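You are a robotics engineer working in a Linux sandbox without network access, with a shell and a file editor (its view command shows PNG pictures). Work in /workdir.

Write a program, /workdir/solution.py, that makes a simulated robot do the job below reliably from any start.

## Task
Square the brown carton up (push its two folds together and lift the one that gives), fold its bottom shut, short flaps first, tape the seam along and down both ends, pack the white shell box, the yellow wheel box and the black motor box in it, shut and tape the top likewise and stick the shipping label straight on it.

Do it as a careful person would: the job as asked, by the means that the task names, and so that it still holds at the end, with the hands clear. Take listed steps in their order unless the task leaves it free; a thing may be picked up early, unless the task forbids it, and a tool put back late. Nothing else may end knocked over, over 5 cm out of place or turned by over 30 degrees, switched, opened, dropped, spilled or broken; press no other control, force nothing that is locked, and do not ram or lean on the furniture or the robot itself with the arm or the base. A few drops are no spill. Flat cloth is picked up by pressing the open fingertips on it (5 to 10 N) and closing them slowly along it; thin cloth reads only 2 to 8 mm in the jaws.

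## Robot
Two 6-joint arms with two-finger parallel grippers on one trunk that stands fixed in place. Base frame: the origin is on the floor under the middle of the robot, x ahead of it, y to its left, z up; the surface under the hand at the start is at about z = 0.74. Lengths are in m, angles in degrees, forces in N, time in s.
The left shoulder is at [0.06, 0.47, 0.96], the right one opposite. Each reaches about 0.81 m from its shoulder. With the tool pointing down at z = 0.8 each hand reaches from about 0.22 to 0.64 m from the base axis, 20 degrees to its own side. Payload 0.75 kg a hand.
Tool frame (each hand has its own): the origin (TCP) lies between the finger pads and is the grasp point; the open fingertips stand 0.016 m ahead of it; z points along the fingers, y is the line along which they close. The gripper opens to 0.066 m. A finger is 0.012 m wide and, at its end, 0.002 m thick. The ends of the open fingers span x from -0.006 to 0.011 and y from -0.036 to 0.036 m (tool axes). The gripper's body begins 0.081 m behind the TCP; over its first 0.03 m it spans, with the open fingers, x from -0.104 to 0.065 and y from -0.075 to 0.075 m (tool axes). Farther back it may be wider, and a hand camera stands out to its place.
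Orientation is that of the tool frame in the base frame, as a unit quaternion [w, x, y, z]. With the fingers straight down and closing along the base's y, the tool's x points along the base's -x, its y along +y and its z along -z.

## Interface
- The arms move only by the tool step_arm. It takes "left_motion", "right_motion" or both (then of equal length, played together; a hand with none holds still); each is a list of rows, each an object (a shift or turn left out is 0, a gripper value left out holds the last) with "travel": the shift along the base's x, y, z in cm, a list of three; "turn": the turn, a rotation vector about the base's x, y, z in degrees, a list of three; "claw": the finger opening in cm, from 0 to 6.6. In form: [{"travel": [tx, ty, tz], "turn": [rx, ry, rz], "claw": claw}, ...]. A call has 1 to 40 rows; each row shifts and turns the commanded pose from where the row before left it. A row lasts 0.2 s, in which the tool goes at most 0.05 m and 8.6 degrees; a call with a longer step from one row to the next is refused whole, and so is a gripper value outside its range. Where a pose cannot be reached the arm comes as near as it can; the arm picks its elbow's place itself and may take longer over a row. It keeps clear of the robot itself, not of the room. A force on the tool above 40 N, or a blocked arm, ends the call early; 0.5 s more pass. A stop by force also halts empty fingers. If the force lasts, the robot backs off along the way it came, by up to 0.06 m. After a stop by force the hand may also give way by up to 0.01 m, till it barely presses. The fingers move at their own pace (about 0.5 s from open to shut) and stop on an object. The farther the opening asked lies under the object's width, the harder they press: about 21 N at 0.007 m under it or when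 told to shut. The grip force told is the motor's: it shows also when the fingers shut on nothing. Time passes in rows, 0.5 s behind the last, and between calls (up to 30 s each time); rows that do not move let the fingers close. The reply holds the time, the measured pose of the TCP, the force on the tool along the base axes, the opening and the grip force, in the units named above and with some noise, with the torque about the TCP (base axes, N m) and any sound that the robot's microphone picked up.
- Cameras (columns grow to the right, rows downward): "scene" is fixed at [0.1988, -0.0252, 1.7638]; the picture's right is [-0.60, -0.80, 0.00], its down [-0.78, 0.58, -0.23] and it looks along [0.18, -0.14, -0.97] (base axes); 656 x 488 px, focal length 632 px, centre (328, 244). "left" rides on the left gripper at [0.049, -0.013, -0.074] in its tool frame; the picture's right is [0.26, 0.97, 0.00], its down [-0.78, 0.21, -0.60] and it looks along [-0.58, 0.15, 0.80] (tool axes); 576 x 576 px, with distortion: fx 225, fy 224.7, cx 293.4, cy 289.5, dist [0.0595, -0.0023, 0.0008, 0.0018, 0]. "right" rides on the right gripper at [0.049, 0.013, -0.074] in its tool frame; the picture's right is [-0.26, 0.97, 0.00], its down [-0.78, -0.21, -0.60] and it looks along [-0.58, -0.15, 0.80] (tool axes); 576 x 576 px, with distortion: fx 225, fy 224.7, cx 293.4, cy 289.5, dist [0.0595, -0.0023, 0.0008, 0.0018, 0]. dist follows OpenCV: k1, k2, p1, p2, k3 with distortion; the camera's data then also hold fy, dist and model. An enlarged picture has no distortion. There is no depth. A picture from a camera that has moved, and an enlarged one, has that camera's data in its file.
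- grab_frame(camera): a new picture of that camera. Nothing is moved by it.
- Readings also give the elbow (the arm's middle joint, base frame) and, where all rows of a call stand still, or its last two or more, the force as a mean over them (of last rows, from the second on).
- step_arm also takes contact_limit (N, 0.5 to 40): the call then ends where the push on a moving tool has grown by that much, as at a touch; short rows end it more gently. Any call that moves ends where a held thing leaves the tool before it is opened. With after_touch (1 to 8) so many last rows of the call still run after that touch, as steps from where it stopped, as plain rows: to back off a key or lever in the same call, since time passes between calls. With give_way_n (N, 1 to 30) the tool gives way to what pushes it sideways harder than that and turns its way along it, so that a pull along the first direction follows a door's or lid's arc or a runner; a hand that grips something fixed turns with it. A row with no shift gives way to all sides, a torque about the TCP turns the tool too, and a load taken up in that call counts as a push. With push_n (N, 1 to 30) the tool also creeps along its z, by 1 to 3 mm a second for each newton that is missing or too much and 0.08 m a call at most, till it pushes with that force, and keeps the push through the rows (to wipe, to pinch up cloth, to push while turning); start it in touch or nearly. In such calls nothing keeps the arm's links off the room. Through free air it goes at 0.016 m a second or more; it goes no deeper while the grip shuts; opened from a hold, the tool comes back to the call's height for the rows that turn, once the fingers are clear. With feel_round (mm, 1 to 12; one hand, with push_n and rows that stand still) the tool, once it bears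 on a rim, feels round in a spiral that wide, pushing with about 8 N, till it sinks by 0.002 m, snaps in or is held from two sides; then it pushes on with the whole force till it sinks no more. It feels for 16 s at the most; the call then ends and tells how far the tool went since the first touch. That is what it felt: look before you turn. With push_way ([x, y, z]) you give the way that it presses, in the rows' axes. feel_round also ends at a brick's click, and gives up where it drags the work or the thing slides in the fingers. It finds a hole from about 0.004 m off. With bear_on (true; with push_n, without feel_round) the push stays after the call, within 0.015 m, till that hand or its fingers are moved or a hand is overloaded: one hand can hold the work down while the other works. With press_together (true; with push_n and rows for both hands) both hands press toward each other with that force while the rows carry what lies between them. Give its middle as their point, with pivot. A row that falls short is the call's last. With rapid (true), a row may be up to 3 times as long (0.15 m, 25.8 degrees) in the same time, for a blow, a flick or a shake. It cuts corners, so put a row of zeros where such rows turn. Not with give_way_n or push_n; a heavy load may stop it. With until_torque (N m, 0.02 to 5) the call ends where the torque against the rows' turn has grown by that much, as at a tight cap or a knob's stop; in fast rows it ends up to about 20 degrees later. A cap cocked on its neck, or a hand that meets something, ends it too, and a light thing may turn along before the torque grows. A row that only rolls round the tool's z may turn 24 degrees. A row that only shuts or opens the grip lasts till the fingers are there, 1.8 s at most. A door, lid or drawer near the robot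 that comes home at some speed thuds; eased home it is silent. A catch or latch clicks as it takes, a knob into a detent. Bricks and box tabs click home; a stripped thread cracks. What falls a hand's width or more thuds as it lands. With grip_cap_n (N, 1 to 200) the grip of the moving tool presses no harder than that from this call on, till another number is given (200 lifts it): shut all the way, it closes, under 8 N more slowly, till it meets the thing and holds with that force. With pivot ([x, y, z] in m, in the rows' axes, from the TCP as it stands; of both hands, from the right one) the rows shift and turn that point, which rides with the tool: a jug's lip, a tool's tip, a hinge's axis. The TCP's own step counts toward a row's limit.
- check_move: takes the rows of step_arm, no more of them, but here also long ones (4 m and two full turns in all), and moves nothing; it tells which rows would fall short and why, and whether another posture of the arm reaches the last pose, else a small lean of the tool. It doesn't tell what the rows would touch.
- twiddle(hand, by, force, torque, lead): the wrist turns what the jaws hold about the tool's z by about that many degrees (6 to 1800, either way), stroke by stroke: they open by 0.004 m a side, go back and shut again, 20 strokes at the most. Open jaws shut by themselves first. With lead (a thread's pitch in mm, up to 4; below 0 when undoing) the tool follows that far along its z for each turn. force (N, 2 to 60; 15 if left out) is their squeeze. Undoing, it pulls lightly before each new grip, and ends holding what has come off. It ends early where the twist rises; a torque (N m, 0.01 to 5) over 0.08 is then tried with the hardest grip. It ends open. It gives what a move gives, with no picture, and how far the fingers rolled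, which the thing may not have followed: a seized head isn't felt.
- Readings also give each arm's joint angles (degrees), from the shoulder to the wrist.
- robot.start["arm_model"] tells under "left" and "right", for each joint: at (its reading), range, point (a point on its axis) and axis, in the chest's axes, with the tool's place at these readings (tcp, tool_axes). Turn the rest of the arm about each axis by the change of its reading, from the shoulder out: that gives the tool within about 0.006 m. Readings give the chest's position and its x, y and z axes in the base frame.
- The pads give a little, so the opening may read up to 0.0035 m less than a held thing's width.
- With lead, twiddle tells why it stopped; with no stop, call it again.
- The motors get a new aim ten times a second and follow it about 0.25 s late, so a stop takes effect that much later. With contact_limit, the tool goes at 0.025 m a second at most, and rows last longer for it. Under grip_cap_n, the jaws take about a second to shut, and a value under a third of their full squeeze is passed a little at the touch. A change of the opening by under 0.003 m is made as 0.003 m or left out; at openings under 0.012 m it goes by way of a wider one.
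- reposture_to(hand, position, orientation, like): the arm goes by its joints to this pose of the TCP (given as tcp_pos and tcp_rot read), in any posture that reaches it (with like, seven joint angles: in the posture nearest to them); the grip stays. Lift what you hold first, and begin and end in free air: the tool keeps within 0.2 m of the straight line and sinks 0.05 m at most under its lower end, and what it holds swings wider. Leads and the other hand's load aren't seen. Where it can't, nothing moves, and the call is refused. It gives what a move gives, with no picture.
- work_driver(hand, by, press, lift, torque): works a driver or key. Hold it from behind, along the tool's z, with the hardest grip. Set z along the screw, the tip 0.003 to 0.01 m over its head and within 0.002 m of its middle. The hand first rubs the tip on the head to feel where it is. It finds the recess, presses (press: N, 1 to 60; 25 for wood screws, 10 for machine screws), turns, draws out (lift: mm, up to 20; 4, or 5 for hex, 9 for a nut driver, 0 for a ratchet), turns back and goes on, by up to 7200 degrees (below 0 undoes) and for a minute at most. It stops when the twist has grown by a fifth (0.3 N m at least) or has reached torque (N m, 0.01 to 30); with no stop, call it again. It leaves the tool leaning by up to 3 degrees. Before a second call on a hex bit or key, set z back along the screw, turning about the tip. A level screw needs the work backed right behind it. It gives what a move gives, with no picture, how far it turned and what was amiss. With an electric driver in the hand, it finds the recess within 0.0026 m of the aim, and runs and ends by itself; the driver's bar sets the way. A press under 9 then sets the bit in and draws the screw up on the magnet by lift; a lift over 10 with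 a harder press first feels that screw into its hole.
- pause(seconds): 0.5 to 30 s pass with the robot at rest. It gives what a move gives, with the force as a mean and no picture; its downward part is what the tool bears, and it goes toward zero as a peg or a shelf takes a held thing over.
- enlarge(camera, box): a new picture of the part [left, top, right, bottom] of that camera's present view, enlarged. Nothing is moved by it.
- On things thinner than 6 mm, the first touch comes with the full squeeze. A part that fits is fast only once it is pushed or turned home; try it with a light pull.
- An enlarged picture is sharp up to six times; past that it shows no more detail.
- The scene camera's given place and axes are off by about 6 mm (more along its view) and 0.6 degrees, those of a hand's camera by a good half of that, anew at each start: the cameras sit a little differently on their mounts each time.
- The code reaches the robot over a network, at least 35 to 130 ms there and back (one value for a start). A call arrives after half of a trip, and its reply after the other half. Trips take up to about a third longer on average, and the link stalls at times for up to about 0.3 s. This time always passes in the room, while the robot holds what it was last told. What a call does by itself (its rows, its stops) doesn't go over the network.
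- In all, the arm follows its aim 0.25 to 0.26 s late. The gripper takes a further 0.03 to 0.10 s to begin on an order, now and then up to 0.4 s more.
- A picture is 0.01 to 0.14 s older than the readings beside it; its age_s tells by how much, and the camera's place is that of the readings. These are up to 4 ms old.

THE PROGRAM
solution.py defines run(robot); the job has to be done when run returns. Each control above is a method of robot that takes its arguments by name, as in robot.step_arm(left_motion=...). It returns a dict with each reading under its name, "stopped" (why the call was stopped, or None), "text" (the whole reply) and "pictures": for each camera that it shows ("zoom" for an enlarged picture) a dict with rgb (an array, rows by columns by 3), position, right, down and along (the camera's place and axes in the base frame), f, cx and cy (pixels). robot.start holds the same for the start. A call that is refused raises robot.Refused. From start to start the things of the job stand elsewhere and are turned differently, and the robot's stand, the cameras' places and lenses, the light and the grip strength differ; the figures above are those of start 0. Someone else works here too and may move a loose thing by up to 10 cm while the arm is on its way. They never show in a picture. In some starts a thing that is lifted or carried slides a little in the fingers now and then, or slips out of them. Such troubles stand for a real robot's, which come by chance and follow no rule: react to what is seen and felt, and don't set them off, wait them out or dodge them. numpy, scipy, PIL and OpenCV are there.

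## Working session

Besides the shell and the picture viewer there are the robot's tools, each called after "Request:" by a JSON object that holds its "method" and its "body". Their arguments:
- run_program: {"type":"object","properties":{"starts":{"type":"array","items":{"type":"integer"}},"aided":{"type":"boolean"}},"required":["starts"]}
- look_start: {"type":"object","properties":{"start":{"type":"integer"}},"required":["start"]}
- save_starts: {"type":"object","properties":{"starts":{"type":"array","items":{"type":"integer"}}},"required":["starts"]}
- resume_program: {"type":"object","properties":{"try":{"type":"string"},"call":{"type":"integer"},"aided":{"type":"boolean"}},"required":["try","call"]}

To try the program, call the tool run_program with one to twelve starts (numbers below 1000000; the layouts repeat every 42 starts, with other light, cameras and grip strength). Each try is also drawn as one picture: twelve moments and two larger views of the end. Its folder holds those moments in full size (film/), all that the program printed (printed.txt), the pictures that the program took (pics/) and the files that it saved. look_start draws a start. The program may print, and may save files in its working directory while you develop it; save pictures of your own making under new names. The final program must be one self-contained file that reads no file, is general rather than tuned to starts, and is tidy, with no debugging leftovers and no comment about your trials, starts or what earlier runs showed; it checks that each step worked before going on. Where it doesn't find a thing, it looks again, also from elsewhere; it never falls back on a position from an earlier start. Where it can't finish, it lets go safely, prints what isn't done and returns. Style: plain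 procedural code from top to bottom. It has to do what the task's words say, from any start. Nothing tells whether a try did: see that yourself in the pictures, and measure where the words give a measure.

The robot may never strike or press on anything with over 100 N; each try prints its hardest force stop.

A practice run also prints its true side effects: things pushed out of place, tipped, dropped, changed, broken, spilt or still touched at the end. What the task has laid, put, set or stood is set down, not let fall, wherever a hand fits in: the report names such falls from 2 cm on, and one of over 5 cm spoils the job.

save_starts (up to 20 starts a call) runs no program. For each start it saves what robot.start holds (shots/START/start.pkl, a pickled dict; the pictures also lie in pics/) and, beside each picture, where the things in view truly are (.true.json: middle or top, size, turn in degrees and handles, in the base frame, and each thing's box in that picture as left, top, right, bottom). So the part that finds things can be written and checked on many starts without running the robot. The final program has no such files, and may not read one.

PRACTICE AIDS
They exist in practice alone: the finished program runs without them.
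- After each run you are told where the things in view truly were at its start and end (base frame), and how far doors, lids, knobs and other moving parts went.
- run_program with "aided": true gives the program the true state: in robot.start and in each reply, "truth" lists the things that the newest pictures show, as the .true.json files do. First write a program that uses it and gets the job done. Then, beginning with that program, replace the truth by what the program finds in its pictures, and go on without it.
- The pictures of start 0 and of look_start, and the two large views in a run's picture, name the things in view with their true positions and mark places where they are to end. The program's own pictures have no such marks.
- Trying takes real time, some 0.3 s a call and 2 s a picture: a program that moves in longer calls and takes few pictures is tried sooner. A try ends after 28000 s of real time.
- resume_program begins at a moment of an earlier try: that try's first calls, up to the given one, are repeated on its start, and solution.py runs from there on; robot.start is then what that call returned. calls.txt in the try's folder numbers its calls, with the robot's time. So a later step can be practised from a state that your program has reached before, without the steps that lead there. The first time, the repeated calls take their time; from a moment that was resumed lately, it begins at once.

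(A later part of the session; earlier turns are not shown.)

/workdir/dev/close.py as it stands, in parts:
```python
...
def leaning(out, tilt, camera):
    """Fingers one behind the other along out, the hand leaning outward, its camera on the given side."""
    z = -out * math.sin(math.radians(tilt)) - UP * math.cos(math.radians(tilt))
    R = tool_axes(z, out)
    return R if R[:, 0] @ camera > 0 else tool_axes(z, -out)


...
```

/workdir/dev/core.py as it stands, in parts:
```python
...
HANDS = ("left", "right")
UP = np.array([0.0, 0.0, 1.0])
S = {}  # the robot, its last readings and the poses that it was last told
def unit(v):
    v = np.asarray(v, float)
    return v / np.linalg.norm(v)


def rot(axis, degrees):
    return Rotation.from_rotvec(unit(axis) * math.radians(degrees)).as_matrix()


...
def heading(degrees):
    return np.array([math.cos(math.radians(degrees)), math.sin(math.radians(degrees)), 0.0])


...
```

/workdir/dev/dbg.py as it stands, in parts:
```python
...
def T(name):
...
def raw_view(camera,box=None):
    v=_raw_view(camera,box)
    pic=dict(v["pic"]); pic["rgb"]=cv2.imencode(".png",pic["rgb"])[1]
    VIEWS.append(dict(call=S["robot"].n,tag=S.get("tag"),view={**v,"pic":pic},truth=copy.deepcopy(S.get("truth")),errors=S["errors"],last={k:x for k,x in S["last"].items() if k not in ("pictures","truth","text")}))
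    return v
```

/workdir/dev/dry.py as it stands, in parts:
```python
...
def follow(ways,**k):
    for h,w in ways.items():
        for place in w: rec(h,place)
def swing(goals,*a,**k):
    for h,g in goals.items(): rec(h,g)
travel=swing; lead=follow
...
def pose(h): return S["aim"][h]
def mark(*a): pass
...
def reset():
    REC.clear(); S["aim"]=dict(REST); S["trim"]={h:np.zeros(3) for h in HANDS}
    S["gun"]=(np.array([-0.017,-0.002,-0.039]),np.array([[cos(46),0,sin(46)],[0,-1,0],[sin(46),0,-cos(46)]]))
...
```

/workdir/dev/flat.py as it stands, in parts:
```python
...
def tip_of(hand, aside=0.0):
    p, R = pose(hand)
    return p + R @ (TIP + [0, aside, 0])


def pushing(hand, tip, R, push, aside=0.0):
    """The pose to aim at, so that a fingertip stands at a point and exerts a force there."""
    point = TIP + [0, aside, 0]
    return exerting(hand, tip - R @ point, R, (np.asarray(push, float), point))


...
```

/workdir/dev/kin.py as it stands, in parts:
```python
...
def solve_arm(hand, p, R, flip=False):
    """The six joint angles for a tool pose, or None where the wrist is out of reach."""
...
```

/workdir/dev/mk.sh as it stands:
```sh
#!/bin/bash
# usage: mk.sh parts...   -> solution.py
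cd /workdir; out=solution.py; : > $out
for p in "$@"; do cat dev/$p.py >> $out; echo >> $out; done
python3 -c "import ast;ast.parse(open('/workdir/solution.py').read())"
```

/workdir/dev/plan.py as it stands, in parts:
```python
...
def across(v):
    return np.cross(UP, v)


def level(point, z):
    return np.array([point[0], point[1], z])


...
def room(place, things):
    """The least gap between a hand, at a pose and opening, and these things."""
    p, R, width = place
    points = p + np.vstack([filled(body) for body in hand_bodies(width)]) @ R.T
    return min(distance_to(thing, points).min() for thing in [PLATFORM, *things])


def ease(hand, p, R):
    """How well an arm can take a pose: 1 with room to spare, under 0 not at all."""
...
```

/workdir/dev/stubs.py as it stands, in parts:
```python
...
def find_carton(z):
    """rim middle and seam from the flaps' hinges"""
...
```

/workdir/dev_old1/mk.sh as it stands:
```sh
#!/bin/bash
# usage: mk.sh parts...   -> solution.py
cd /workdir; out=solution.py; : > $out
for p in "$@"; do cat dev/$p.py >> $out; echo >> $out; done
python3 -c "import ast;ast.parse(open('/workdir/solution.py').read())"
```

Request:
{"method": "resume_program", "body": {"try": "084_start2", "call": 240, "aided": true}}

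```text
start 2: the program ran to its end; ended at 439 s after 25 calls; force stops 0; side effects: parcel left top is still touched; parcel right top is still touched; sold shell is still touched; sold wheels is still touched; sold motor is still touched; picture: runs/085_start2/film.png
truly, at the start (base frame, m): brown carton middle [0.361, -0.221, 0.742], turned -95.0 degrees; white shell box middle [0.459, -0.053, 0.774], turned -176.0 degrees; brown carton inside top [0.317, -0.217, 0.818], turned -95.0 degrees; yellow wheel box middle [0.319, -0.005, 0.755], turned -122.0 degrees; black motor box middle [0.43, 0.104, 0.758], turned 174.0 degrees; shipping label middle [0.535, 0.117, 0.815], turned -91.0 degrees; brown carton back top flap middle [0.435, -0.379, 0.751], turned to 0.0 degrees (shut 90.0, open 0.0); brown carton back wall middle [0.347, -0.37, 0.751], turned to 178.0 degrees (shut 90.0, open 0.0); brown carton back bottom flap middle [0.259, -0.362, 0.751], turned to 0.0 degrees (shut 90.0, open 0.0); brown carton front top flap middle [0.45, -0.23, 0.742], turned to 0.0 degrees (shut 90.0, open 0.0); brown carton left top flap middle [0.449, -0.194, 0.748], turned to 0.0 degrees (shut 90.0, open 0.0); red tape gun middle [0.439, -0.599, 0.769], turned 7.0 degrees; brown carton left wall middle [0.365, -0.186, 0.748], turned to 2.0 degrees (shut 90.0, open 0.0); brown carton left bottom flap middle [0.28, -0.178, 0.748], turned to 0.0 degrees (shut 90.0, open 0.0); label feeder middle [0.573, 0.116, 0.777], turned -91.0 degrees; brown carton front bottom flap middle [0.273, -0.213, 0.742], turned to 0.0 degrees (shut 90.0, open 0.0)
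truly, at the end (base frame, m): brown carton middle [0.315, -0.154, 0.792], turned 123.0 degrees; white shell box middle [0.064, 0.262, 0.867], turned 1.0 degrees; brown carton inside top [0.379, -0.113, 0.748], turned 123.0 degrees; yellow wheel box middle [0.106, 0.173, 0.848], turned 1.0 degrees; shipping label middle [0.535, 0.117, 0.815], turned -91.0 degrees; brown carton right top flap middle [0.32, -0.022, 0.877], turned to 4.3 degrees (shut 90.0, open 0.0); brown carton left top flap middle [0.439, -0.204, 0.877], turned to 5.1 degrees (shut 90.0, open 0.0); brown carton left wall middle [0.441, -0.207, 0.792], turned to 90.7 degrees (shut 90.0, open 0.0); brown carton right wall middle [0.319, -0.02, 0.792], turned to 90.7 degrees (shut 90.0, open 0.0); brown carton front top flap middle [0.316, -0.154, 0.881], turned to 1.1 degrees (shut 90.0, open 0.0); brown carton left bottom flap middle [0.421, -0.175, 0.746], turned to 89.9 degrees (shut 90.0, open 0.0); brown carton right bottom flap middle [0.339, -0.052, 0.746], turned to 89.9 degrees (shut 90.0, open 0.0); brown carton back top flap middle [0.445, -0.073, 0.881], turned to 0.8 degrees (shut 90.0, open 0.0); brown carton back wall middle [0.445, -0.072, 0.793], turned to 89.3 degrees (shut 90.0, open 0.0); brown carton front bottom flap middle [0.347, -0.134, 0.742], turned to 90.2 degrees (shut 90.0, open 0.0); brown carton back bottom flap middle [0.413, -0.093, 0.742], turned to 90.0 degrees (shut 90.0, open 0.0)
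truly, parts that move: brown carton back top flap turns from 90 (shut) to 0 (open) degrees: 0 at the start, 0 to 1 on the way, 0.8 at the end; brown carton back wall turns from 90 (shut) to 0 (open) degrees: 178 at the start, 89.3 to 178 on the way, 89.3 at the end; brown carton back bottom flap turns from 90 (shut) to 0 (open) degrees: 0 at the start, 0 to 90.1 on the way, 90 at the end; brown carton front top flap turns from 90 (shut) to 0 (open) degrees: 0 at the start, 0 to 1.1 on the way, 1.1 at the end; brown carton left top flap turns from 90 (shut) to 0 (open) degrees: 0 at the start, 0 to 6.9 on the way, 5.1 at the end; brown carton left wall turns from 90 (shut) to 0 (open) degrees: 2 at the start, 2 to 90.7 on the way, 90.7 at the end; brown carton left bottom flap turns from 90 (shut) to 0 (open) degrees: 0 at the start, 0 to 90 on the way, 89.9 at the end; brown carton front bottom flap turns from 90 (shut) to 0 (open) degrees: 0 at the start, 0 to 90.3 on the way, 90.2 at the end
restored 084 call 240
0            tipL [-106    2  -26] tipR [126   1 -30] roll -0 z 0.867 nL [-0.    0.76  0.65]
20 -40 45    tipL [-106    2  -27] tipR [126   1 -19] roll -1 z 0.877 nL [-0.    0.78  0.63]
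40 -40 45    tipL [-106    2  -27] tipR [126   0 -20] roll -0 z 0.897 nL [0.   0.78 0.63]
40 -40 45    tipL [-106    2  -26] tipR [126   1 -20] roll -0 z 0.898 nL [-0.    0.78  0.62]
40 -40 45    tipL [-106    2  -26] tipR [126   1 -21] roll -0 z 0.899 nL [-0.    0.78  0.62]
40 -40 38    tipL [-106    2  -26] tipR [125   3 -15] roll -0 z 0.899 nL [0.   0.77 0.64]
40 -40 30    tipL [-106    2  -26] tipR [124   2 -15] roll 1 z 0.900 nL [0.01 0.75 0.66]
40 -40 20    tipL [-107    6  -18] tipR [122  18 -12] roll 69 z 0.873 nL [0.02 0.72 0.7 ]
40 -40 10    tipL [-104   18  -86] tipR [115  28 -92] roll -180 z 0.792 nL [0.05 0.69 0.72]
40 -45 10    tipL [-104   18  -87] tipR [115  30 -86] roll -180 z 0.792 nL [0.05 0.68 0.73]
40 -50 10    tipL [-104   20  -86] tipR [115  30 -86] roll 180 z 0.792 nL [0.05 0.68 0.73]
40 -55 10    tipL [-104   17  -88] tipR [115  29 -85] roll -180 z 0.792 nL [0.04 0.68 0.73]
40 -60 10    tipL [-104   16  -88] tipR [115  29 -85] roll -180 z 0.792 nL [0.05 0.67 0.74]
## END call 265
```

```bash
cd /workdir
cat > dev/flip.py <<'E'


def clasping(middle, seam, lean, gap=0.0, squeeze=0.0):
    """Both hands with the flats of their shut fingertips on the carton's end walls."""
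    return {hand: pushing(hand, middle + (0.115 + gap) * out, leaning(out, 90 - lean, across(seam)), -squeeze * out + 0.5 * UP)
            for hand, out in (("left", -seam), ("right", seam))}


def both(*stages):
    return {hand: [stage[hand] for stage in stages] for hand in HANDS}
E
cat > dev/x.py <<'E'
RESUME=232
FLAPS_SHOWN=[]
def ends(tag):
    raw_view("scene"); d={t["name"][13:]:np.array(T(t["name"])["centre"]) for t in S["truth"] if t["name"].startswith("brown carton ") and "centre" in t}
    try:
        X=unit(d["left wall"]-d["right wall"]); m=(d["left wall"]+d["right wall"])/2
        Z=unit((d["left bottom flap"]+d["right bottom flap"])/2-m); Y=np.cross(Z,X); L=np.column_stack([X,Y,Z])
        print("%-12s"%tag,"tipL",((tip_of("left")-m)@L*1000).round().astype(int),"tipR",((tip_of("right")-m)@L*1000).round().astype(int),"roll %.0f"%math.degrees(math.atan2(Y[2],Z[2])),"z %.3f"%m[2],"nL",(X@pose("left")[1]).round(2),"nR",(X@pose("right")[1]).round(2))
    except KeyError as e: print(tag,"missing",e)
def body():
    rim,X=find_carton(0.917); start=level(rim,0.829)-0.006*across(X)
    travel({h:(*pl,0.0) for h,pl in clasping(start+0.02*UP,X,52,0.03).items()},1.05)
    swing(clasping(start,X,52,0.012))
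    follow(both(clasping(start,X,52),clasping(start,X,52,0,10)),speed=0.04); ends("clasp"); mark("clasp")
    for dz,lean in ((0.012,48),(0.025,42),(0.035,41),(0.045,41),(0.06,41),(0.06,41),(0.06,41),(0.03,44),(0.015,50),(0,52)):
        follow(both(clasping(start+dz*UP,X,lean,0,10)),speed=0.05,spin=25); ends("%d %d"%(dz*1000,lean))
    follow(both(clasping(start,X,52),clasping(start,X,52,0.015),clasping(start+0.14*UP,X,52,0.035)),speed=0.06); mark("flipped"); find_carton(0.841)
E
bash dev/mk.sh core kin plan close cal boxes flat tape flip dbg gundbg stubs x; cat > dev/t.py <<'E'
exec(open('/workdir/dev/dry.py').read().split('if __name__')[0]); exec(open('/workdir/dev/flip.py').read())
reset()
for lean,z in ((52,0.829),(41,0.855)):
  for h,(p,R) in clasping(np.array([0.361,-0.132,z]),heading(-40.5),lean).items(): print(h[0],p,solve_arm(h,p,R).round(),"%.2f"%ease(h,p,R),"%.3f"%room((p,R,0.0),[]),R[:,0].round(1))
E
python3 dev/t.py
```

```text
l [ 0.266 -0.051  0.843] [ 76.  33.  93. -47.  29. -18.] 1.00 0.019 [ 0.6  0.8 -0. ]
r [ 0.456 -0.213  0.842] [ 20.  44.  72.  33.  85. 141.] 1.00 0.263 [0.6 0.8 0. ]
l [ 0.265 -0.05   0.866] [ 78.  30. 100. -76.  28.  11.] 1.00 0.022 [ 0.6  0.8 -0. ]
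r [ 0.458 -0.214  0.866] [ 17.  48.  66.  40.  96. 141.] 1.00 0.264 [0.6 0.8 0. ]
```

Request:
{"method": "resume_program", "body": {"try": "077_start2", "call": 232, "aided": true}}

```text
start 2: the program ran to its end; ended at 438 s after 29 calls; force stops 0; side effects: sold shell is still touched; sold wheels is still touched; sold motor is still touched; picture: runs/086_start2/film.png
truly, at the start (base frame, m): brown carton middle [0.361, -0.221, 0.742], turned -95.0 degrees; white shell box middle [0.459, -0.053, 0.774], turned -176.0 degrees; brown carton inside top [0.317, -0.217, 0.818], turned -95.0 degrees; yellow wheel box middle [0.319, -0.005, 0.755], turned -122.0 degrees; black motor box middle [0.43, 0.104, 0.758], turned 174.0 degrees; shipping label middle [0.535, 0.117, 0.815], turned -91.0 degrees; brown carton back top flap middle [0.435, -0.379, 0.751], turned to 0.0 degrees (shut 90.0, open 0.0); brown carton back wall middle [0.347, -0.37, 0.751], turned to 178.0 degrees (shut 90.0, open 0.0); brown carton back bottom flap middle [0.259, -0.362, 0.751], turned to 0.0 degrees (shut 90.0, open 0.0); brown carton front top flap middle [0.45, -0.23, 0.742], turned to 0.0 degrees (shut 90.0, open 0.0); brown carton left top flap middle [0.449, -0.194, 0.748], turned to 0.0 degrees (shut 90.0, open 0.0); red tape gun middle [0.439, -0.599, 0.769], turned 7.0 degrees; brown carton left wall middle [0.365, -0.186, 0.748], turned to 2.0 degrees (shut 90.0, open 0.0); brown carton left bottom flap middle [0.28, -0.178, 0.748], turned to 0.0 degrees (shut 90.0, open 0.0); label feeder middle [0.573, 0.116, 0.777], turned -91.0 degrees; brown carton front bottom flap middle [0.273, -0.213, 0.742], turned to 0.0 degrees (shut 90.0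, open 0.0)
truly, at the end (base frame, m): brown carton middle [0.409, -0.069, 0.866], turned 140.0 degrees; white shell box middle [0.064, 0.262, 0.867], turned 1.0 degrees; brown carton inside top [0.36, -0.128, 0.911], turned 140.0 degrees; yellow wheel box middle [0.106, 0.173, 0.848], turned 1.0 degrees; black motor box middle [-0.03, 0.162, 0.851], turned -3.0 degrees; shipping label middle [0.535, 0.117, 0.815], turned -91.0 degrees; brown carton left bottom flap middle [0.417, -0.176, 0.913], turned to 89.9 degrees (shut 90.0, open 0.0); brown carton right bottom flap middle [0.305, -0.081, 0.913], turned to 89.9 degrees (shut 90.0, open 0.0); brown carton left wall middle [0.447, -0.2, 0.866], turned to 90.7 degrees (shut 90.0, open 0.0); brown carton right wall middle [0.275, -0.057, 0.866], turned to 90.7 degrees (shut 90.0, open 0.0); brown carton back bottom flap middle [0.337, -0.159, 0.917], turned to 90.0 degrees (shut 90.0, open 0.0); brown carton front bottom flap middle [0.385, -0.098, 0.917], turned to 90.2 degrees (shut 90.0, open 0.0); brown carton left top flap middle [0.447, -0.2, 0.782], turned to -0.0 degrees (shut 90.0, open 0.0); brown carton back wall middle [0.312, -0.188, 0.866], turned to 89.3 degrees (shut 90.0, open 0.0); brown carton back top flap middle [0.313, -0.188, 0.778], turned to 1.0 degrees (shut 90.0, open 0.0); brown carton front top flap middle [0.409, -0.069, 0.778], turned to 0.5 degrees (shut 90.0, open 0.0)
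truly, parts that move: brown carton back top flap turns from 90 (shut) to 0 (open) degrees: 0 at the start, 0 to 1 on the way, 1 at the end; brown carton back wall turns from 90 (shut) to 0 (open) degrees: 178 at the start, 89.3 to 178 on the way, 89.3 at the end; brown carton back bottom flap turns from 90 (shut) to 0 (open) degrees: 0 at the start, 0 to 90.1 on the way, 90 at the end; brown carton front top flap turns from 90 (shut) to 0 (open) degrees: 0 at the start, 0 to 1.1 on the way, 0.5 at the end; brown carton left top flap turns from 90 (shut) to 0 (open) degrees: 0 at the start, 0 to 0 on the way, -0 at the end; brown carton left wall turns from 90 (shut) to 0 (open) degrees: 2 at the start, 2 to 90.7 on the way, 90.7 at the end; brown carton left bottom flap turns from 90 (shut) to 0 (open) degrees: 0 at the start, 0 to 90 on the way, 89.9 at the end; brown carton front bottom flap turns from 90 (shut) to 0 (open) degrees: 0 at the start, 0 to 90.3 on the way, 90.2 at the end
restored 083 call 233
   carton 0.361 -0.132 z=0.915 brg -40.5 b=90 f=90 l=90 r=90 th [90.7, 90.7] spread 0.0040
clasp        tipL [-106   -4  -34] tipR [121  -7 -43] roll -1 z 0.868 nL [0.01 0.77 0.64] nR [ 0.01  0.79 -0.61]
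## MARK clasp call 239 t=421.7
12 48        tipL [-107   -4  -35] tipR [120  -7 -45] roll -0 z 0.879 nL [0.02 0.79 0.62] nR [ 0.02  0.69 -0.73]
25 42        tipL [-107   -4  -36] tipR [120  -7 -44] roll -0 z 0.893 nL [0.01 0.71 0.7 ] nR [ 0.01  0.62 -0.79]
35 41        tipL [-107   -4  -34] tipR [120  -7 -45] roll 0 z 0.902 nL [0.01 0.7  0.71] nR [ 0.01  0.6  -0.8 ]
45 41        tipL [-106   -4  -36] tipR [120  -7 -43] roll -1 z 0.909 nL [0.01 0.68 0.73] nR [ 0.01  0.62 -0.79]
60 41        tipL [-107   -4  -35] tipR [120  -7 -44] roll -1 z 0.925 nL [0.01 0.67 0.74] nR [ 0.01  0.62 -0.78]
60 41        tipL [-106   -4  -36] tipR [120  -7 -43] roll -1 z 0.925 nL [0.01 0.67 0.74] nR [ 0.01  0.62 -0.78]
60 41        tipL [-106   -3  -35] tipR [120  -6 -44] roll -2 z 0.925 nL [0.01 0.67 0.74] nR [ 0.01  0.62 -0.78]
30 44        tipL [-107   -5  -33] tipR [120  -7 -45] roll -2 z 0.901 nL [0.01 0.7  0.71] nR [ 0.02  0.67 -0.74]
15 50        tipL [-107   -5  -33] tipR [120  -7 -43] roll -3 z 0.883 nL [0.02 0.75 0.67] nR [ 0.02  0.76 -0.65]
0 52         tipL [-106   -5  -34] tipR [121  -7 -44] roll -3 z 0.871 nL [0.02 0.78 0.63] nR [ 0.02  0.78 -0.63]
## MARK flipped call 260 t=437.7
   carton 0.356 -0.129 z=0.816 brg -39.7 b=1 f=0 th [90.7, 90.7] spread 0.0018
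## END call 261
```

```bash
cd /workdir && cat > dev/flip.py <<'E'


def clasping(middle, seam, lean, gap=0.0, squeeze=0.0, rolls=(0, 0)):
    """Both hands with the flats of their shut fingertips on the carton's end walls."""
    return {hand: pushing(hand, middle + (0.115 + gap) * out, rot(seam, roll) @ leaning(out, 90 - lean, across(seam)),
                          -squeeze * out + 0.5 * UP) for hand, out, roll in zip(HANDS, (-seam, seam), rolls)}


def both(*stages):
    return {hand: [stage[hand] for stage in stages] for hand in HANDS}
E
python3 - <<'E'
s=open('/workdir/dev/x.py').read()
s=s[:s.index("def body")].replace("RESUME=232","RESUME=239")+'''def body():
    X=heading(-40.5); start=np.array([0.361,-0.132,0.829])-0.006*across(X)
    up=np.array([0.37,-0.12,0.92])
    follow(both(clasping(start+0.025*UP,X,42,0,10),clasping(up,X,42,0,10)),speed=0.05); ends("up"); mark("up")
    for rolls in ((20,20),(40,40),(60,60),(30,60),(0,60),(0,30),(0,0),(30,30),(60,60),(0,60),(0,0),(30,30),(60,60),(0,60),(0,0),(0,30),(0,0),(30,0),(0,0)):
        follow(both(clasping(up,X,42,0,10,rolls)),speed=0.05,spin=30); ends("%d %d"%rolls)
'''
open('/workdir/dev/x.py','w').write(s)
E
bash dev/mk.sh core kin plan close cal boxes flat tape flip dbg gundbg stubs x; cat > dev/t.py <<'E'
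exec(open('/workdir/dev/dry.py').read().split('if __name__')[0]); exec(open('/workdir/dev/flip.py').read())
reset()
for r in (-20,0,30,60,90):
  for h,(p,R) in clasping(np.array([0.37,-0.12,0.92]),heading(-40.5),42,0,0,(r,r)).items(): print(r,h[0],p,solve_arm(h,p,R).round(),"%.2f"%ease(h,p,R),"%.3f"%room((p,R,0.0),[]),R[:,0].round(1))
E
python3 dev/t.py
```

```text
-20 l [ 0.276 -0.035  0.931] [ 70.  18. 106. -64.  11.   8.] -0.06 0.087 [ 0.6  0.7 -0.3]
-20 r [ 0.469 -0.199  0.931] [ 21.  60.  30.  41. 124. 173.] -0.18 0.287 [ 0.6  0.7 -0.3]
0 l [ 0.274 -0.038  0.932] [ 76.  22.  99. -58.  31. -10.] 1.00 0.090 [ 0.6  0.8 -0. ]
0 r [ 0.467 -0.202  0.931] [ 18.  45.  58.  41. 103. 149.] 0.96 0.286 [0.6 0.8 0. ]
30 l [ 0.27  -0.042  0.93 ] [ 83.  31.  87. -64.  56. -25.] 1.00 0.080 [0.6 0.7 0.5]
30 r [ 0.463 -0.206  0.93 ] [ 14.  34.  82.  54.  84. 115.] 1.00 0.270 [0.6 0.7 0.5]
60 l [ 0.268 -0.045  0.926] [ 88.  42.  77. -75.  76. -40.] 1.00 0.028 [0.3 0.4 0.9]
60 r [ 0.461 -0.209  0.926] [10. 33. 96. 74. 79. 76.] 1.00 0.249 [0.3 0.4 0.9]
90 l [ 0.267 -0.046  0.921] [ 89.  53.  72. -90.  91. -55.] 0.79 -0.017 [-0.  0.  1.]
90 r [ 0.46  -0.211  0.921] [  8.  40. 100.  91.  90.  40.] 1.00 0.224 [-0. -0.  1.]
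```

```bash
cd /workdir; ls; ls dev; wc -l dev/*.py; cat dev/flip.py; cat dev/x.py
```

```text
dev
dev_old1
pics
runs
shots
solution.py
start0
boxes.py
cal.py
calt.py
close.py
core.py
dbg.py
dry.py
flat.py
flip.py
geo.py
gundbg.py
ident.py
ik.py
kin.py
logs.py
mk.sh
out
plan.py
sheet.py
stubs.py
t.py
tape.py
tools.py
v.sh
x.py
x_close.py
x_tape.py
   98 dev/boxes.py
  139 dev/cal.py
   22 dev/calt.py
   95 dev/close.py
  298 dev/core.py
  176 dev/dbg.py
   47 dev/dry.py
  100 dev/flat.py
   10 dev/flip.py
   56 dev/geo.py
   24 dev/gundbg.py
   23 dev/ident.py
    9 dev/ik.py
   52 dev/kin.py
   21 dev/logs.py
   89 dev/plan.py
   15 dev/sheet.py
   74 dev/stubs.py
    4 dev/t.py
  142 dev/tape.py
   30 dev/tools.py
   15 dev/x.py
   19 dev/x_close.py
   41 dev/x_tape.py
 1599 total


def clasping(middle, seam, lean, gap=0.0, squeeze=0.0, rolls=(0, 0)):
    """Both hands with the flats of their shut fingertips on the carton's end walls."""
    return {hand: pushing(hand, middle + (0.115 + gap) * out, rot(seam, roll) @ leaning(out, 90 - lean, across(seam)),
                          -squeeze * out + 0.5 * UP) for hand, out, roll in zip(HANDS, (-seam, seam), rolls)}


def both(*stages):
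    return {hand: [stage[hand] for stage in stages] for hand in HANDS}
RESUME=239
FLAPS_SHOWN=[]
def ends(tag):
    raw_view("scene"); d={t["name"][13:]:np.array(T(t["name"])["centre"]) for t in S["truth"] if t["name"].startswith("brown carton ") and "centre" in t}
    try:
        X=unit(d["left wall"]-d["right wall"]); m=(d["left wall"]+d["right wall"])/2
        Z=unit((d["left bottom flap"]+d["right bottom flap"])/2-m); Y=np.cross(Z,X); L=np.column_stack([X,Y,Z])
        print("%-12s"%tag,"tipL",((tip_of("left")-m)@L*1000).round().astype(int),"tipR",((tip_of("right")-m)@L*1000).round().astype(int),"roll %.0f"%math.degrees(math.atan2(Y[2],Z[2])),"z %.3f"%m[2],"nL",(X@pose("left")[1]).round(2),"nR",(X@pose("right")[1]).round(2))
    except KeyError as e: print(tag,"missing",e)
def body():
    X=heading(-40.5); start=np.array([0.361,-0.132,0.829])-0.006*across(X)
    up=np.array([0.37,-0.12,0.92])
    follow(both(clasping(start+0.025*UP,X,42,0,10),clasping(up,X,42,0,10)),speed=0.05); ends("up"); mark("up")
    for rolls in ((20,20),(40,40),(60,60),(30,60),(0,60),(0,30),(0,0),(30,30),(60,60),(0,60),(0,0),(30,30),(60,60),(0,60),(0,0),(0,30),(0,0),(30,0),(0,0)):
        follow(both(clasping(up,X,42,0,10,rolls)),speed=0.05,spin=30); ends("%d %d"%rolls)
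```

```bash
cd /workdir; cat dev/core.py dev/plan.py
```

```text
import math
import numpy as np
import cv2
from scipy.spatial.transform import Rotation

HANDS = ("left", "right")
UP = np.array([0.0, 0.0, 1.0])
S = {}  # the robot, its last readings and the poses that it was last told


def unit(v):
    v = np.asarray(v, float)
    return v / np.linalg.norm(v)


def rot(axis, degrees):
    return Rotation.from_rotvec(unit(axis) * math.radians(degrees)).as_matrix()


def rotvec(R):
    return np.degrees(Rotation.from_matrix(R).as_rotvec())


def from_rotvec(v):
    return Rotation.from_rotvec(np.radians(v)).as_matrix()


def tool_axes(z, y):
    """Tool orientation with the fingers along z, closing along y as nearly as may be."""
    z = unit(z)
    y = unit(np.asarray(y, float) - z * np.dot(y, z))
    return np.column_stack([np.cross(y, z), y, z])


def heading(degrees):
    return np.array([math.cos(math.radians(degrees)), math.sin(math.radians(degrees)), 0.0])


def bearing(v):
    return math.degrees(math.atan2(v[1], v[0]))


def slant(toward, tilt, roll=0.0):
    """Tool orientation that points down, tilted toward a bearing; unrolled, the fingers close level."""
    return rot(UP, toward) @ rot([0, 1, 0], 180 - tilt) @ rot(UP, roll)


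DOWN = tool_axes([0, 0, -1], [0, 1, 0])


def note(reply):
    if "left_tcp_pos" in reply:
        S["last"] = reply
    if "truth" in reply:
        S["truth"] = reply["truth"]
    return reply


def read_pose(hand):
    w, x, y, z = S["last"][hand + "_tcp_rot"]
    return np.array(S["last"][hand + "_tcp_pos"]), Rotation.from_quat([x, y, z, w]).as_matrix()


def pose(hand):
    """The true pose of a tool: the reading, corrected for the errors of the joints' zeros."""
    (p, R), (q, Q) = arm_pose(hand, joints(hand)), arm_pose(hand, joints(hand) + S["errors"][hand][6:])
    position, axes = read_pose(hand)
    return q + Q @ R.T @ (position - p), Q @ R.T @ axes


def force(hand):
    return np.array(S["last"][hand + "_ft_force"])


def opening(hand):
    return S["last"][hand + "_opening"]


def joints(hand):
    return np.delete(S["last"][hand + "_joint angles"], 2)


def begin(robot):
    S.clear()
    S["robot"] = robot
    note(robot.start)
    S["errors"] = {"left": np.zeros(12), "right": np.zeros(12), "scene": np.zeros(6)}
    S["aim"] = {h: pose(h) for h in HANDS}
    S["told"] = {h: read_pose(h) for h in HANDS}
    S["rub"] = {h: np.zeros(6) for h in HANDS}
    S["trim"] = {h: np.zeros(3) for h in HANDS}
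    S["bent"] = {h: None for h in HANDS}


def between(start, end, share):
    return start[0] + (end[0] - start[0]) * share, from_rotvec(rotvec(end[1] @ start[1].T) * share) @ start[1]


def flipped(hand):
    """Whether the wrist is bent upward."""
    return joints(hand)[4] < 0


def command_for(hand, p, R, flip=None):
    """The pose to ask for, so that the arm gets to the wanted one in spite of its friction and sag."""
    p = p + S["trim"][hand]
    q = solve_arm(hand, p, R, flipped(hand) if flip is None else flip)
    if q is None:
        return p, R
    if S["bent"][hand] is not None:
        step = (q - S["bent"][hand] + 180) % 360 - 180
        S["rub"][hand] = np.clip(S["rub"][hand] + step / 0.1, -1, 1)
    S["bent"][hand] = q
    upper, fore = math.cos(math.radians(90 - UPPER_BEND - q[1])), math.cos(math.radians(90 - q[1] - q[2]))
    ahead = R[:, 2] @ heading(q[0] if hand == "right" else -q[0])
    sag = np.array([0, 1.2 * upper + 0.85 * fore + 0.2 * ahead, 0.35 * fore, 0, 0.1 * ahead, 0])
    return arm_pose(hand, q - S["errors"][hand][6:] + FRICTION * S["rub"][hand] - sag)


def follow(ways, speed=0.16, spin=36.0, claw=None, **options):
    """Leads the hands through lists of poses (with an opening, if it is to change); tells why it ended early."""
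    hands = list(ways)
    told = {h: [S["told"][h]] for h in hands}
    widths = {h: {0: claw[h]} if h in (claw or {}) else {} for h in hands}
    at = {h: S["aim"][h] for h in hands}
    for places in zip(*ways.values()):
        ends = {h: (np.asarray(place[0], float), place[1]) for h, place in zip(hands, places)}
        widths = {h: {**widths[h], len(told[h]) - 1: place[2]} if len(place) > 2 else widths[h]
                  for h, place in zip(hands, places)}
        n = max(steps(at[h], ends[h], 0.2 * speed, 0.2 * spin) for h in hands)
        for i in range(1, n + 1):
            goal = {h: command_for(h, *between(at[h], ends[h], i / n)) for h in hands}
            parts = max(steps(told[h][-1], goal[h], 0.049, 8.5) for h in hands)
            for h in hands:
                told[h] += [between(told[h][-1], goal[h], j / parts) for j in range(1, parts + 1)]
        at = ends
    rows = {h: [{"travel": [float(v) for v in (q - p) * 100], "turn": [float(v) for v in rotvec(Q @ R.T)]}
                for (p, R), (q, Q) in zip(told[h], told[h][1:])] for h in hands}
    for h in hands:
        for k, width in widths[h].items():
            rows[h][k]["claw"] = float(width) * 100
    for first in range(0, len(rows[hands[0]]), 40):
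        reply = note(S["robot"].step_arm(**{h + "_motion": rows[h][first:first + 40] for h in hands}, **options))
        if reply["stopped"] or "out of reach" in reply["text"]:
            for h in HANDS if reply["stopped"] else hands:
                S["aim"][h], S["told"][h] = pose(h), read_pose(h)
                S["trim"][h] = np.zeros(3)
            return reply["stopped"] or "out of reach"
    for h in hands:
        S["aim"][h], S["told"][h] = at[h], told[h][-1]
    return None


def steps(start, end, length, angle):
    return max(1, math.ceil(np.linalg.norm(end[0] - start[0]) / length - 1e-6),
               math.ceil(np.linalg.norm(rotvec(end[1] @ start[1].T)) / angle - 1e-6))


def go(hand, p=None, R=None, claw=None, **options):
    p = S["aim"][hand][0] if p is None else p
    R = S["aim"][hand][1] if R is None else R
    return follow({hand: [(p, R)]}, claw=None if claw is None else {hand: claw}, **options)


def shift(hand, by, **options):
    return go(hand, S["aim"][hand][0] + np.asarray(by, float), **options)


def grip(hand, width, **options):
    note(S["robot"].step_arm(**{hand + "_motion": [{"claw": width * 100}, {}, {}, {}]}, **options))
    return opening(hand)


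def raw_view(camera, box=None):
    """A new picture, or an enlarged part of one, with the camera's place as it is told."""
    if box is None:
        pic = note(S["robot"].grab_frame(camera=camera))["pictures"][camera]
    else:
        pic = note(S["robot"].enlarge(camera=camera, box=[int(v) for v in box]))["pictures"]["zoom"]
    pic = {key: np.array(value) if isinstance(value, list) else value for key, value in pic.items()}
    return {"camera": camera, "pic": pic, "joints": None if camera == "scene" else joints(camera)}


def corrected(view):
    position, turn = camera_error(view, S["errors"])
    return {**view["pic"], "position": position, **{k: turn @ view["pic"][k] for k in ("right", "down", "along")}}


def picture(camera, box=None):
    return corrected(raw_view(camera, box))


def project(pic, points):
    d = np.asarray(points, float) - pic["position"]
    depth = np.maximum(d @ pic["along"], 1e-3)
    x, y = d @ pic["right"] / depth, d @ pic["down"] / depth
    if "dist" in pic:
        k1, k2, p1, p2, k3 = pic["dist"]
        r2 = np.minimum(x * x + y * y, 8.0)
        s = 1 + r2 * (k1 + r2 * (k2 + r2 * k3))
        x, y = (x * s + 2 * p1 * x * y + p2 * (r2 + 2 * x * x), y * s + p1 * (r2 + 2 * y * y) + 2 * p2 * x * y)
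    return np.stack([pic["cx"] + pic["f"] * x, pic["cy"] + pic.get("fy", pic["f"]) * y], -1)


def rays(pic, pixels):
    pixels = np.asarray(pixels, float)
    u = (pixels[..., 0] - pic["cx"]) / pic["f"]
    v = (pixels[..., 1] - pic["cy"]) / pic.get("fy", pic["f"])
    x, y = u, v
    if "dist" in pic:
        k1, k2, p1, p2, k3 = pic["dist"]
        for _ in range(12):
            r2 = x * x + y * y
            s = 1 + r2 * (k1 + r2 * (k2 + r2 * k3))
            x, y = ((u - 2 * p1 * x * y - p2 * (r2 + 2 * x * x)) / s, (v - p1 * (r2 + 2 * y * y) - 2 * p2 * x * y) / s)
    return x[..., None] * pic["right"] + y[..., None] * pic["down"] + pic["along"]


def on_level(pic, pixels, z):
    d = rays(pic, pixels)
    return pic["position"] + d * ((z - pic["position"][2]) / d[..., 2])[..., None]


def miss(hand):
    """How far the hand stands from where it is wanted."""
    return pose(hand)[0] - S["aim"][hand][0]


def settle(*hands, tolerance=0.0015, tries=2):
    """In free air: trims the commands till the hands really stand where they are wanted."""
    for _ in range(tries):
        off = [h for h in hands if np.linalg.norm(miss(h)) > tolerance]
        for h in off:
            S["trim"][h] = np.clip(S["trim"][h] - 0.9 * miss(h), -0.025, 0.025)
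        if not off or follow({h: [S["aim"][h]] for h in off}):
            return


def reach(hand, p, R=None, **options):
    stopped = go(hand, p, R, **options)
    if not stopped:
        settle(hand)
    return stopped


def claws(**widths):
    rows = {h + "_motion": [{"claw": w * 100}, {}, {}] for h, w in widths.items()}
    note(S["robot"].step_arm(**rows))


def swing_way(hand, start, end, parts=8):
    """A straight way between two poses on which the wrist turns the way round that its joints allow."""
    q0, q1 = solve_arm(hand, *start, flipped(hand)), solve_arm(hand, *end, flipped(hand))
    if q0 is None or q1 is None:
        return [between(start, end, (i + 1) / parts) for i in range(parts)]
    shares = np.arange(1, parts + 1) / parts
    return [(start[0] + (end[0] - start[0]) * s, arm_pose(hand, q0 + (q1 - q0) * s)[1]) for s in shares]


def swing(goals, **options):
    """Takes the hands through free air to these poses."""
    claw = {h: goal[2] for h, goal in goals.items() if len(goal) > 2}
    stopped = follow({h: swing_way(h, S["aim"][h], goal[:2]) for h, goal in goals.items()}, claw=claw, **options)
    if not stopped:
        settle(*goals)
    return stopped


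def lead(ways, gain=0.8, **options):
    """Like follow, against a load: after each pose the commands are trimmed by what the hands fell short."""
    for places in zip(*ways.values()):
        stopped = follow({h: [place] for h, place in zip(ways, places)}, **options)
        if stopped:
            return stopped
        for h in ways:
            S["trim"][h] = np.clip(S["trim"][h] - gain * miss(h), -0.035, 0.035)
    return None


def untrim(*hands):
    for h in hands:
        S["trim"][h] = np.zeros(3)


def reposture(hand, p, R, flip=False):
    """Moves an arm by its joints, also to the other side of the wrist's dead centre."""
    untrim(hand)
    told = command_for(hand, np.asarray(p, float), R, flip)
    x, y, z, w = Rotation.from_matrix(told[1]).as_quat()
    like = np.insert(solve_arm(hand, *told, flip), 2, 0.0)
    reply = note(S["robot"].reposture_to(hand=hand, position=[float(v) for v in told[0]],
                                         orientation=[float(v) for v in (w, x, y, z)], like=[float(v) for v in like]))
    S["aim"][hand], S["told"][hand] = (np.asarray(p, float), R), told
    return reply["stopped"]


def pause(seconds):
    note(S["robot"].pause(seconds=seconds))


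PLATFORM = {"centre": np.array([-0.02, 0.0, 0.803]), "yaw": 0.0, "size": np.array([0.4, 1.2, 0.06])}
TABLE = 0.74
REST = {"left": (np.array([0.3, 0.42, 1.1]), slant(0, 10)), "right": (np.array([0.3, -0.42, 1.1]), slant(0, 10))}


def sin(degrees):
    return math.sin(math.radians(degrees))


def cos(degrees):
    return math.cos(math.radians(degrees))


def across(v):
    return np.cross(UP, v)


def level(point, z):
    return np.array([point[0], point[1], z])


def block(xs, ys, zs):
    return np.array([[x, y, z] for z in zs for y in ys for x in xs])


def hand_bodies(width):
    """The gripper's parts, each as eight corners in the tool's axes."""
    bodies = [block((-0.018, 0.018), (-0.077, 0.077), (-0.097, -0.072)),
              block((0.046, 0.072), (-0.026, 0.026), (-0.088, -0.064)),
              block((-0.105, -0.03), (-0.023, 0.023), (-0.15, -0.102)),
              block((-0.035, 0.03), (-0.04, 0.04), (-0.24, -0.097))]
    for side in (1, -1):
        tip, knuckle, root = [block((-half, half), (side * width / 2, side * (width / 2 + thick)), [z]) for half, thick, z
                              in ((0.007, 0.002, 0.016), (0.027, 0.024, -0.044), (0.027, 0.024, -0.072))]
        bodies += [np.vstack([tip, knuckle]), np.vstack([knuckle, root])]
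    return bodies


def filled(corners, n=5):
    """Points all through a body of eight corners."""
    ends = np.stack([np.linspace(1, 0, n), np.linspace(0, 1, n)], 1)
    return np.einsum("ia,jb,kc,abcx->ijkx", ends, ends, ends, corners.reshape(2, 2, 2, 3)).reshape(-1, 3)


def distance_to(thing, points):
    outside = np.abs((points - thing["centre"]) @ rot(UP, thing["yaw"])) - thing["size"] / 2
    return np.linalg.norm(np.maximum(outside, 0), axis=-1) + np.minimum(outside.max(-1), 0)


def room(place, things):
    """The least gap between a hand, at a pose and opening, and these things."""
    p, R, width = place
    points = p + np.vstack([filled(body) for body in hand_bodies(width)]) @ R.T
    return min(distance_to(thing, points).min() for thing in [PLATFORM, *things])


def ease(hand, p, R):
    """How well an arm can take a pose: 1 with room to spare, under 0 not at all."""
    q = solve_arm(hand, p, R)
    if q is None:
        return -1.0
    span = np.linalg.norm(p - HAND_LENGTH * R[:, 2] - SHOULDER[hand])
    return min(1.0, (0.595 - span) / 0.04, (min((q - RANGES[:, 0]).min(), (RANGES[:, 1] - q).min()) - 5) / 15,
               (q[4] - 12) / 15)


def others(*names):
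    return [thing for name, thing in S["things"].items() if name not in names]


def travel(goals, height=1.0):
    """Takes the hands up, over whatever stands on the table, and down to these poses."""
    def above(place):
        return level(place[0], max(place[0][2], height)), *place[1:]

    rises = {hand: above(S["aim"][hand]) for hand in goals}
    untrim(*goals)
    claw = {hand: goal[2] for hand, goal in goals.items() if len(goal) > 2}
    ways = {hand: [rises[hand]] + swing_way(hand, rises[hand], above(goal)[:2]) + [goal[:2]] for hand, goal in goals.items()}
    stopped = follow(ways, claw=claw, speed=0.22, spin=42)
    if not stopped:
        settle(*goals)
    return stopped


def rest(*hands):
    travel({hand: REST[hand] for hand in hands})
```

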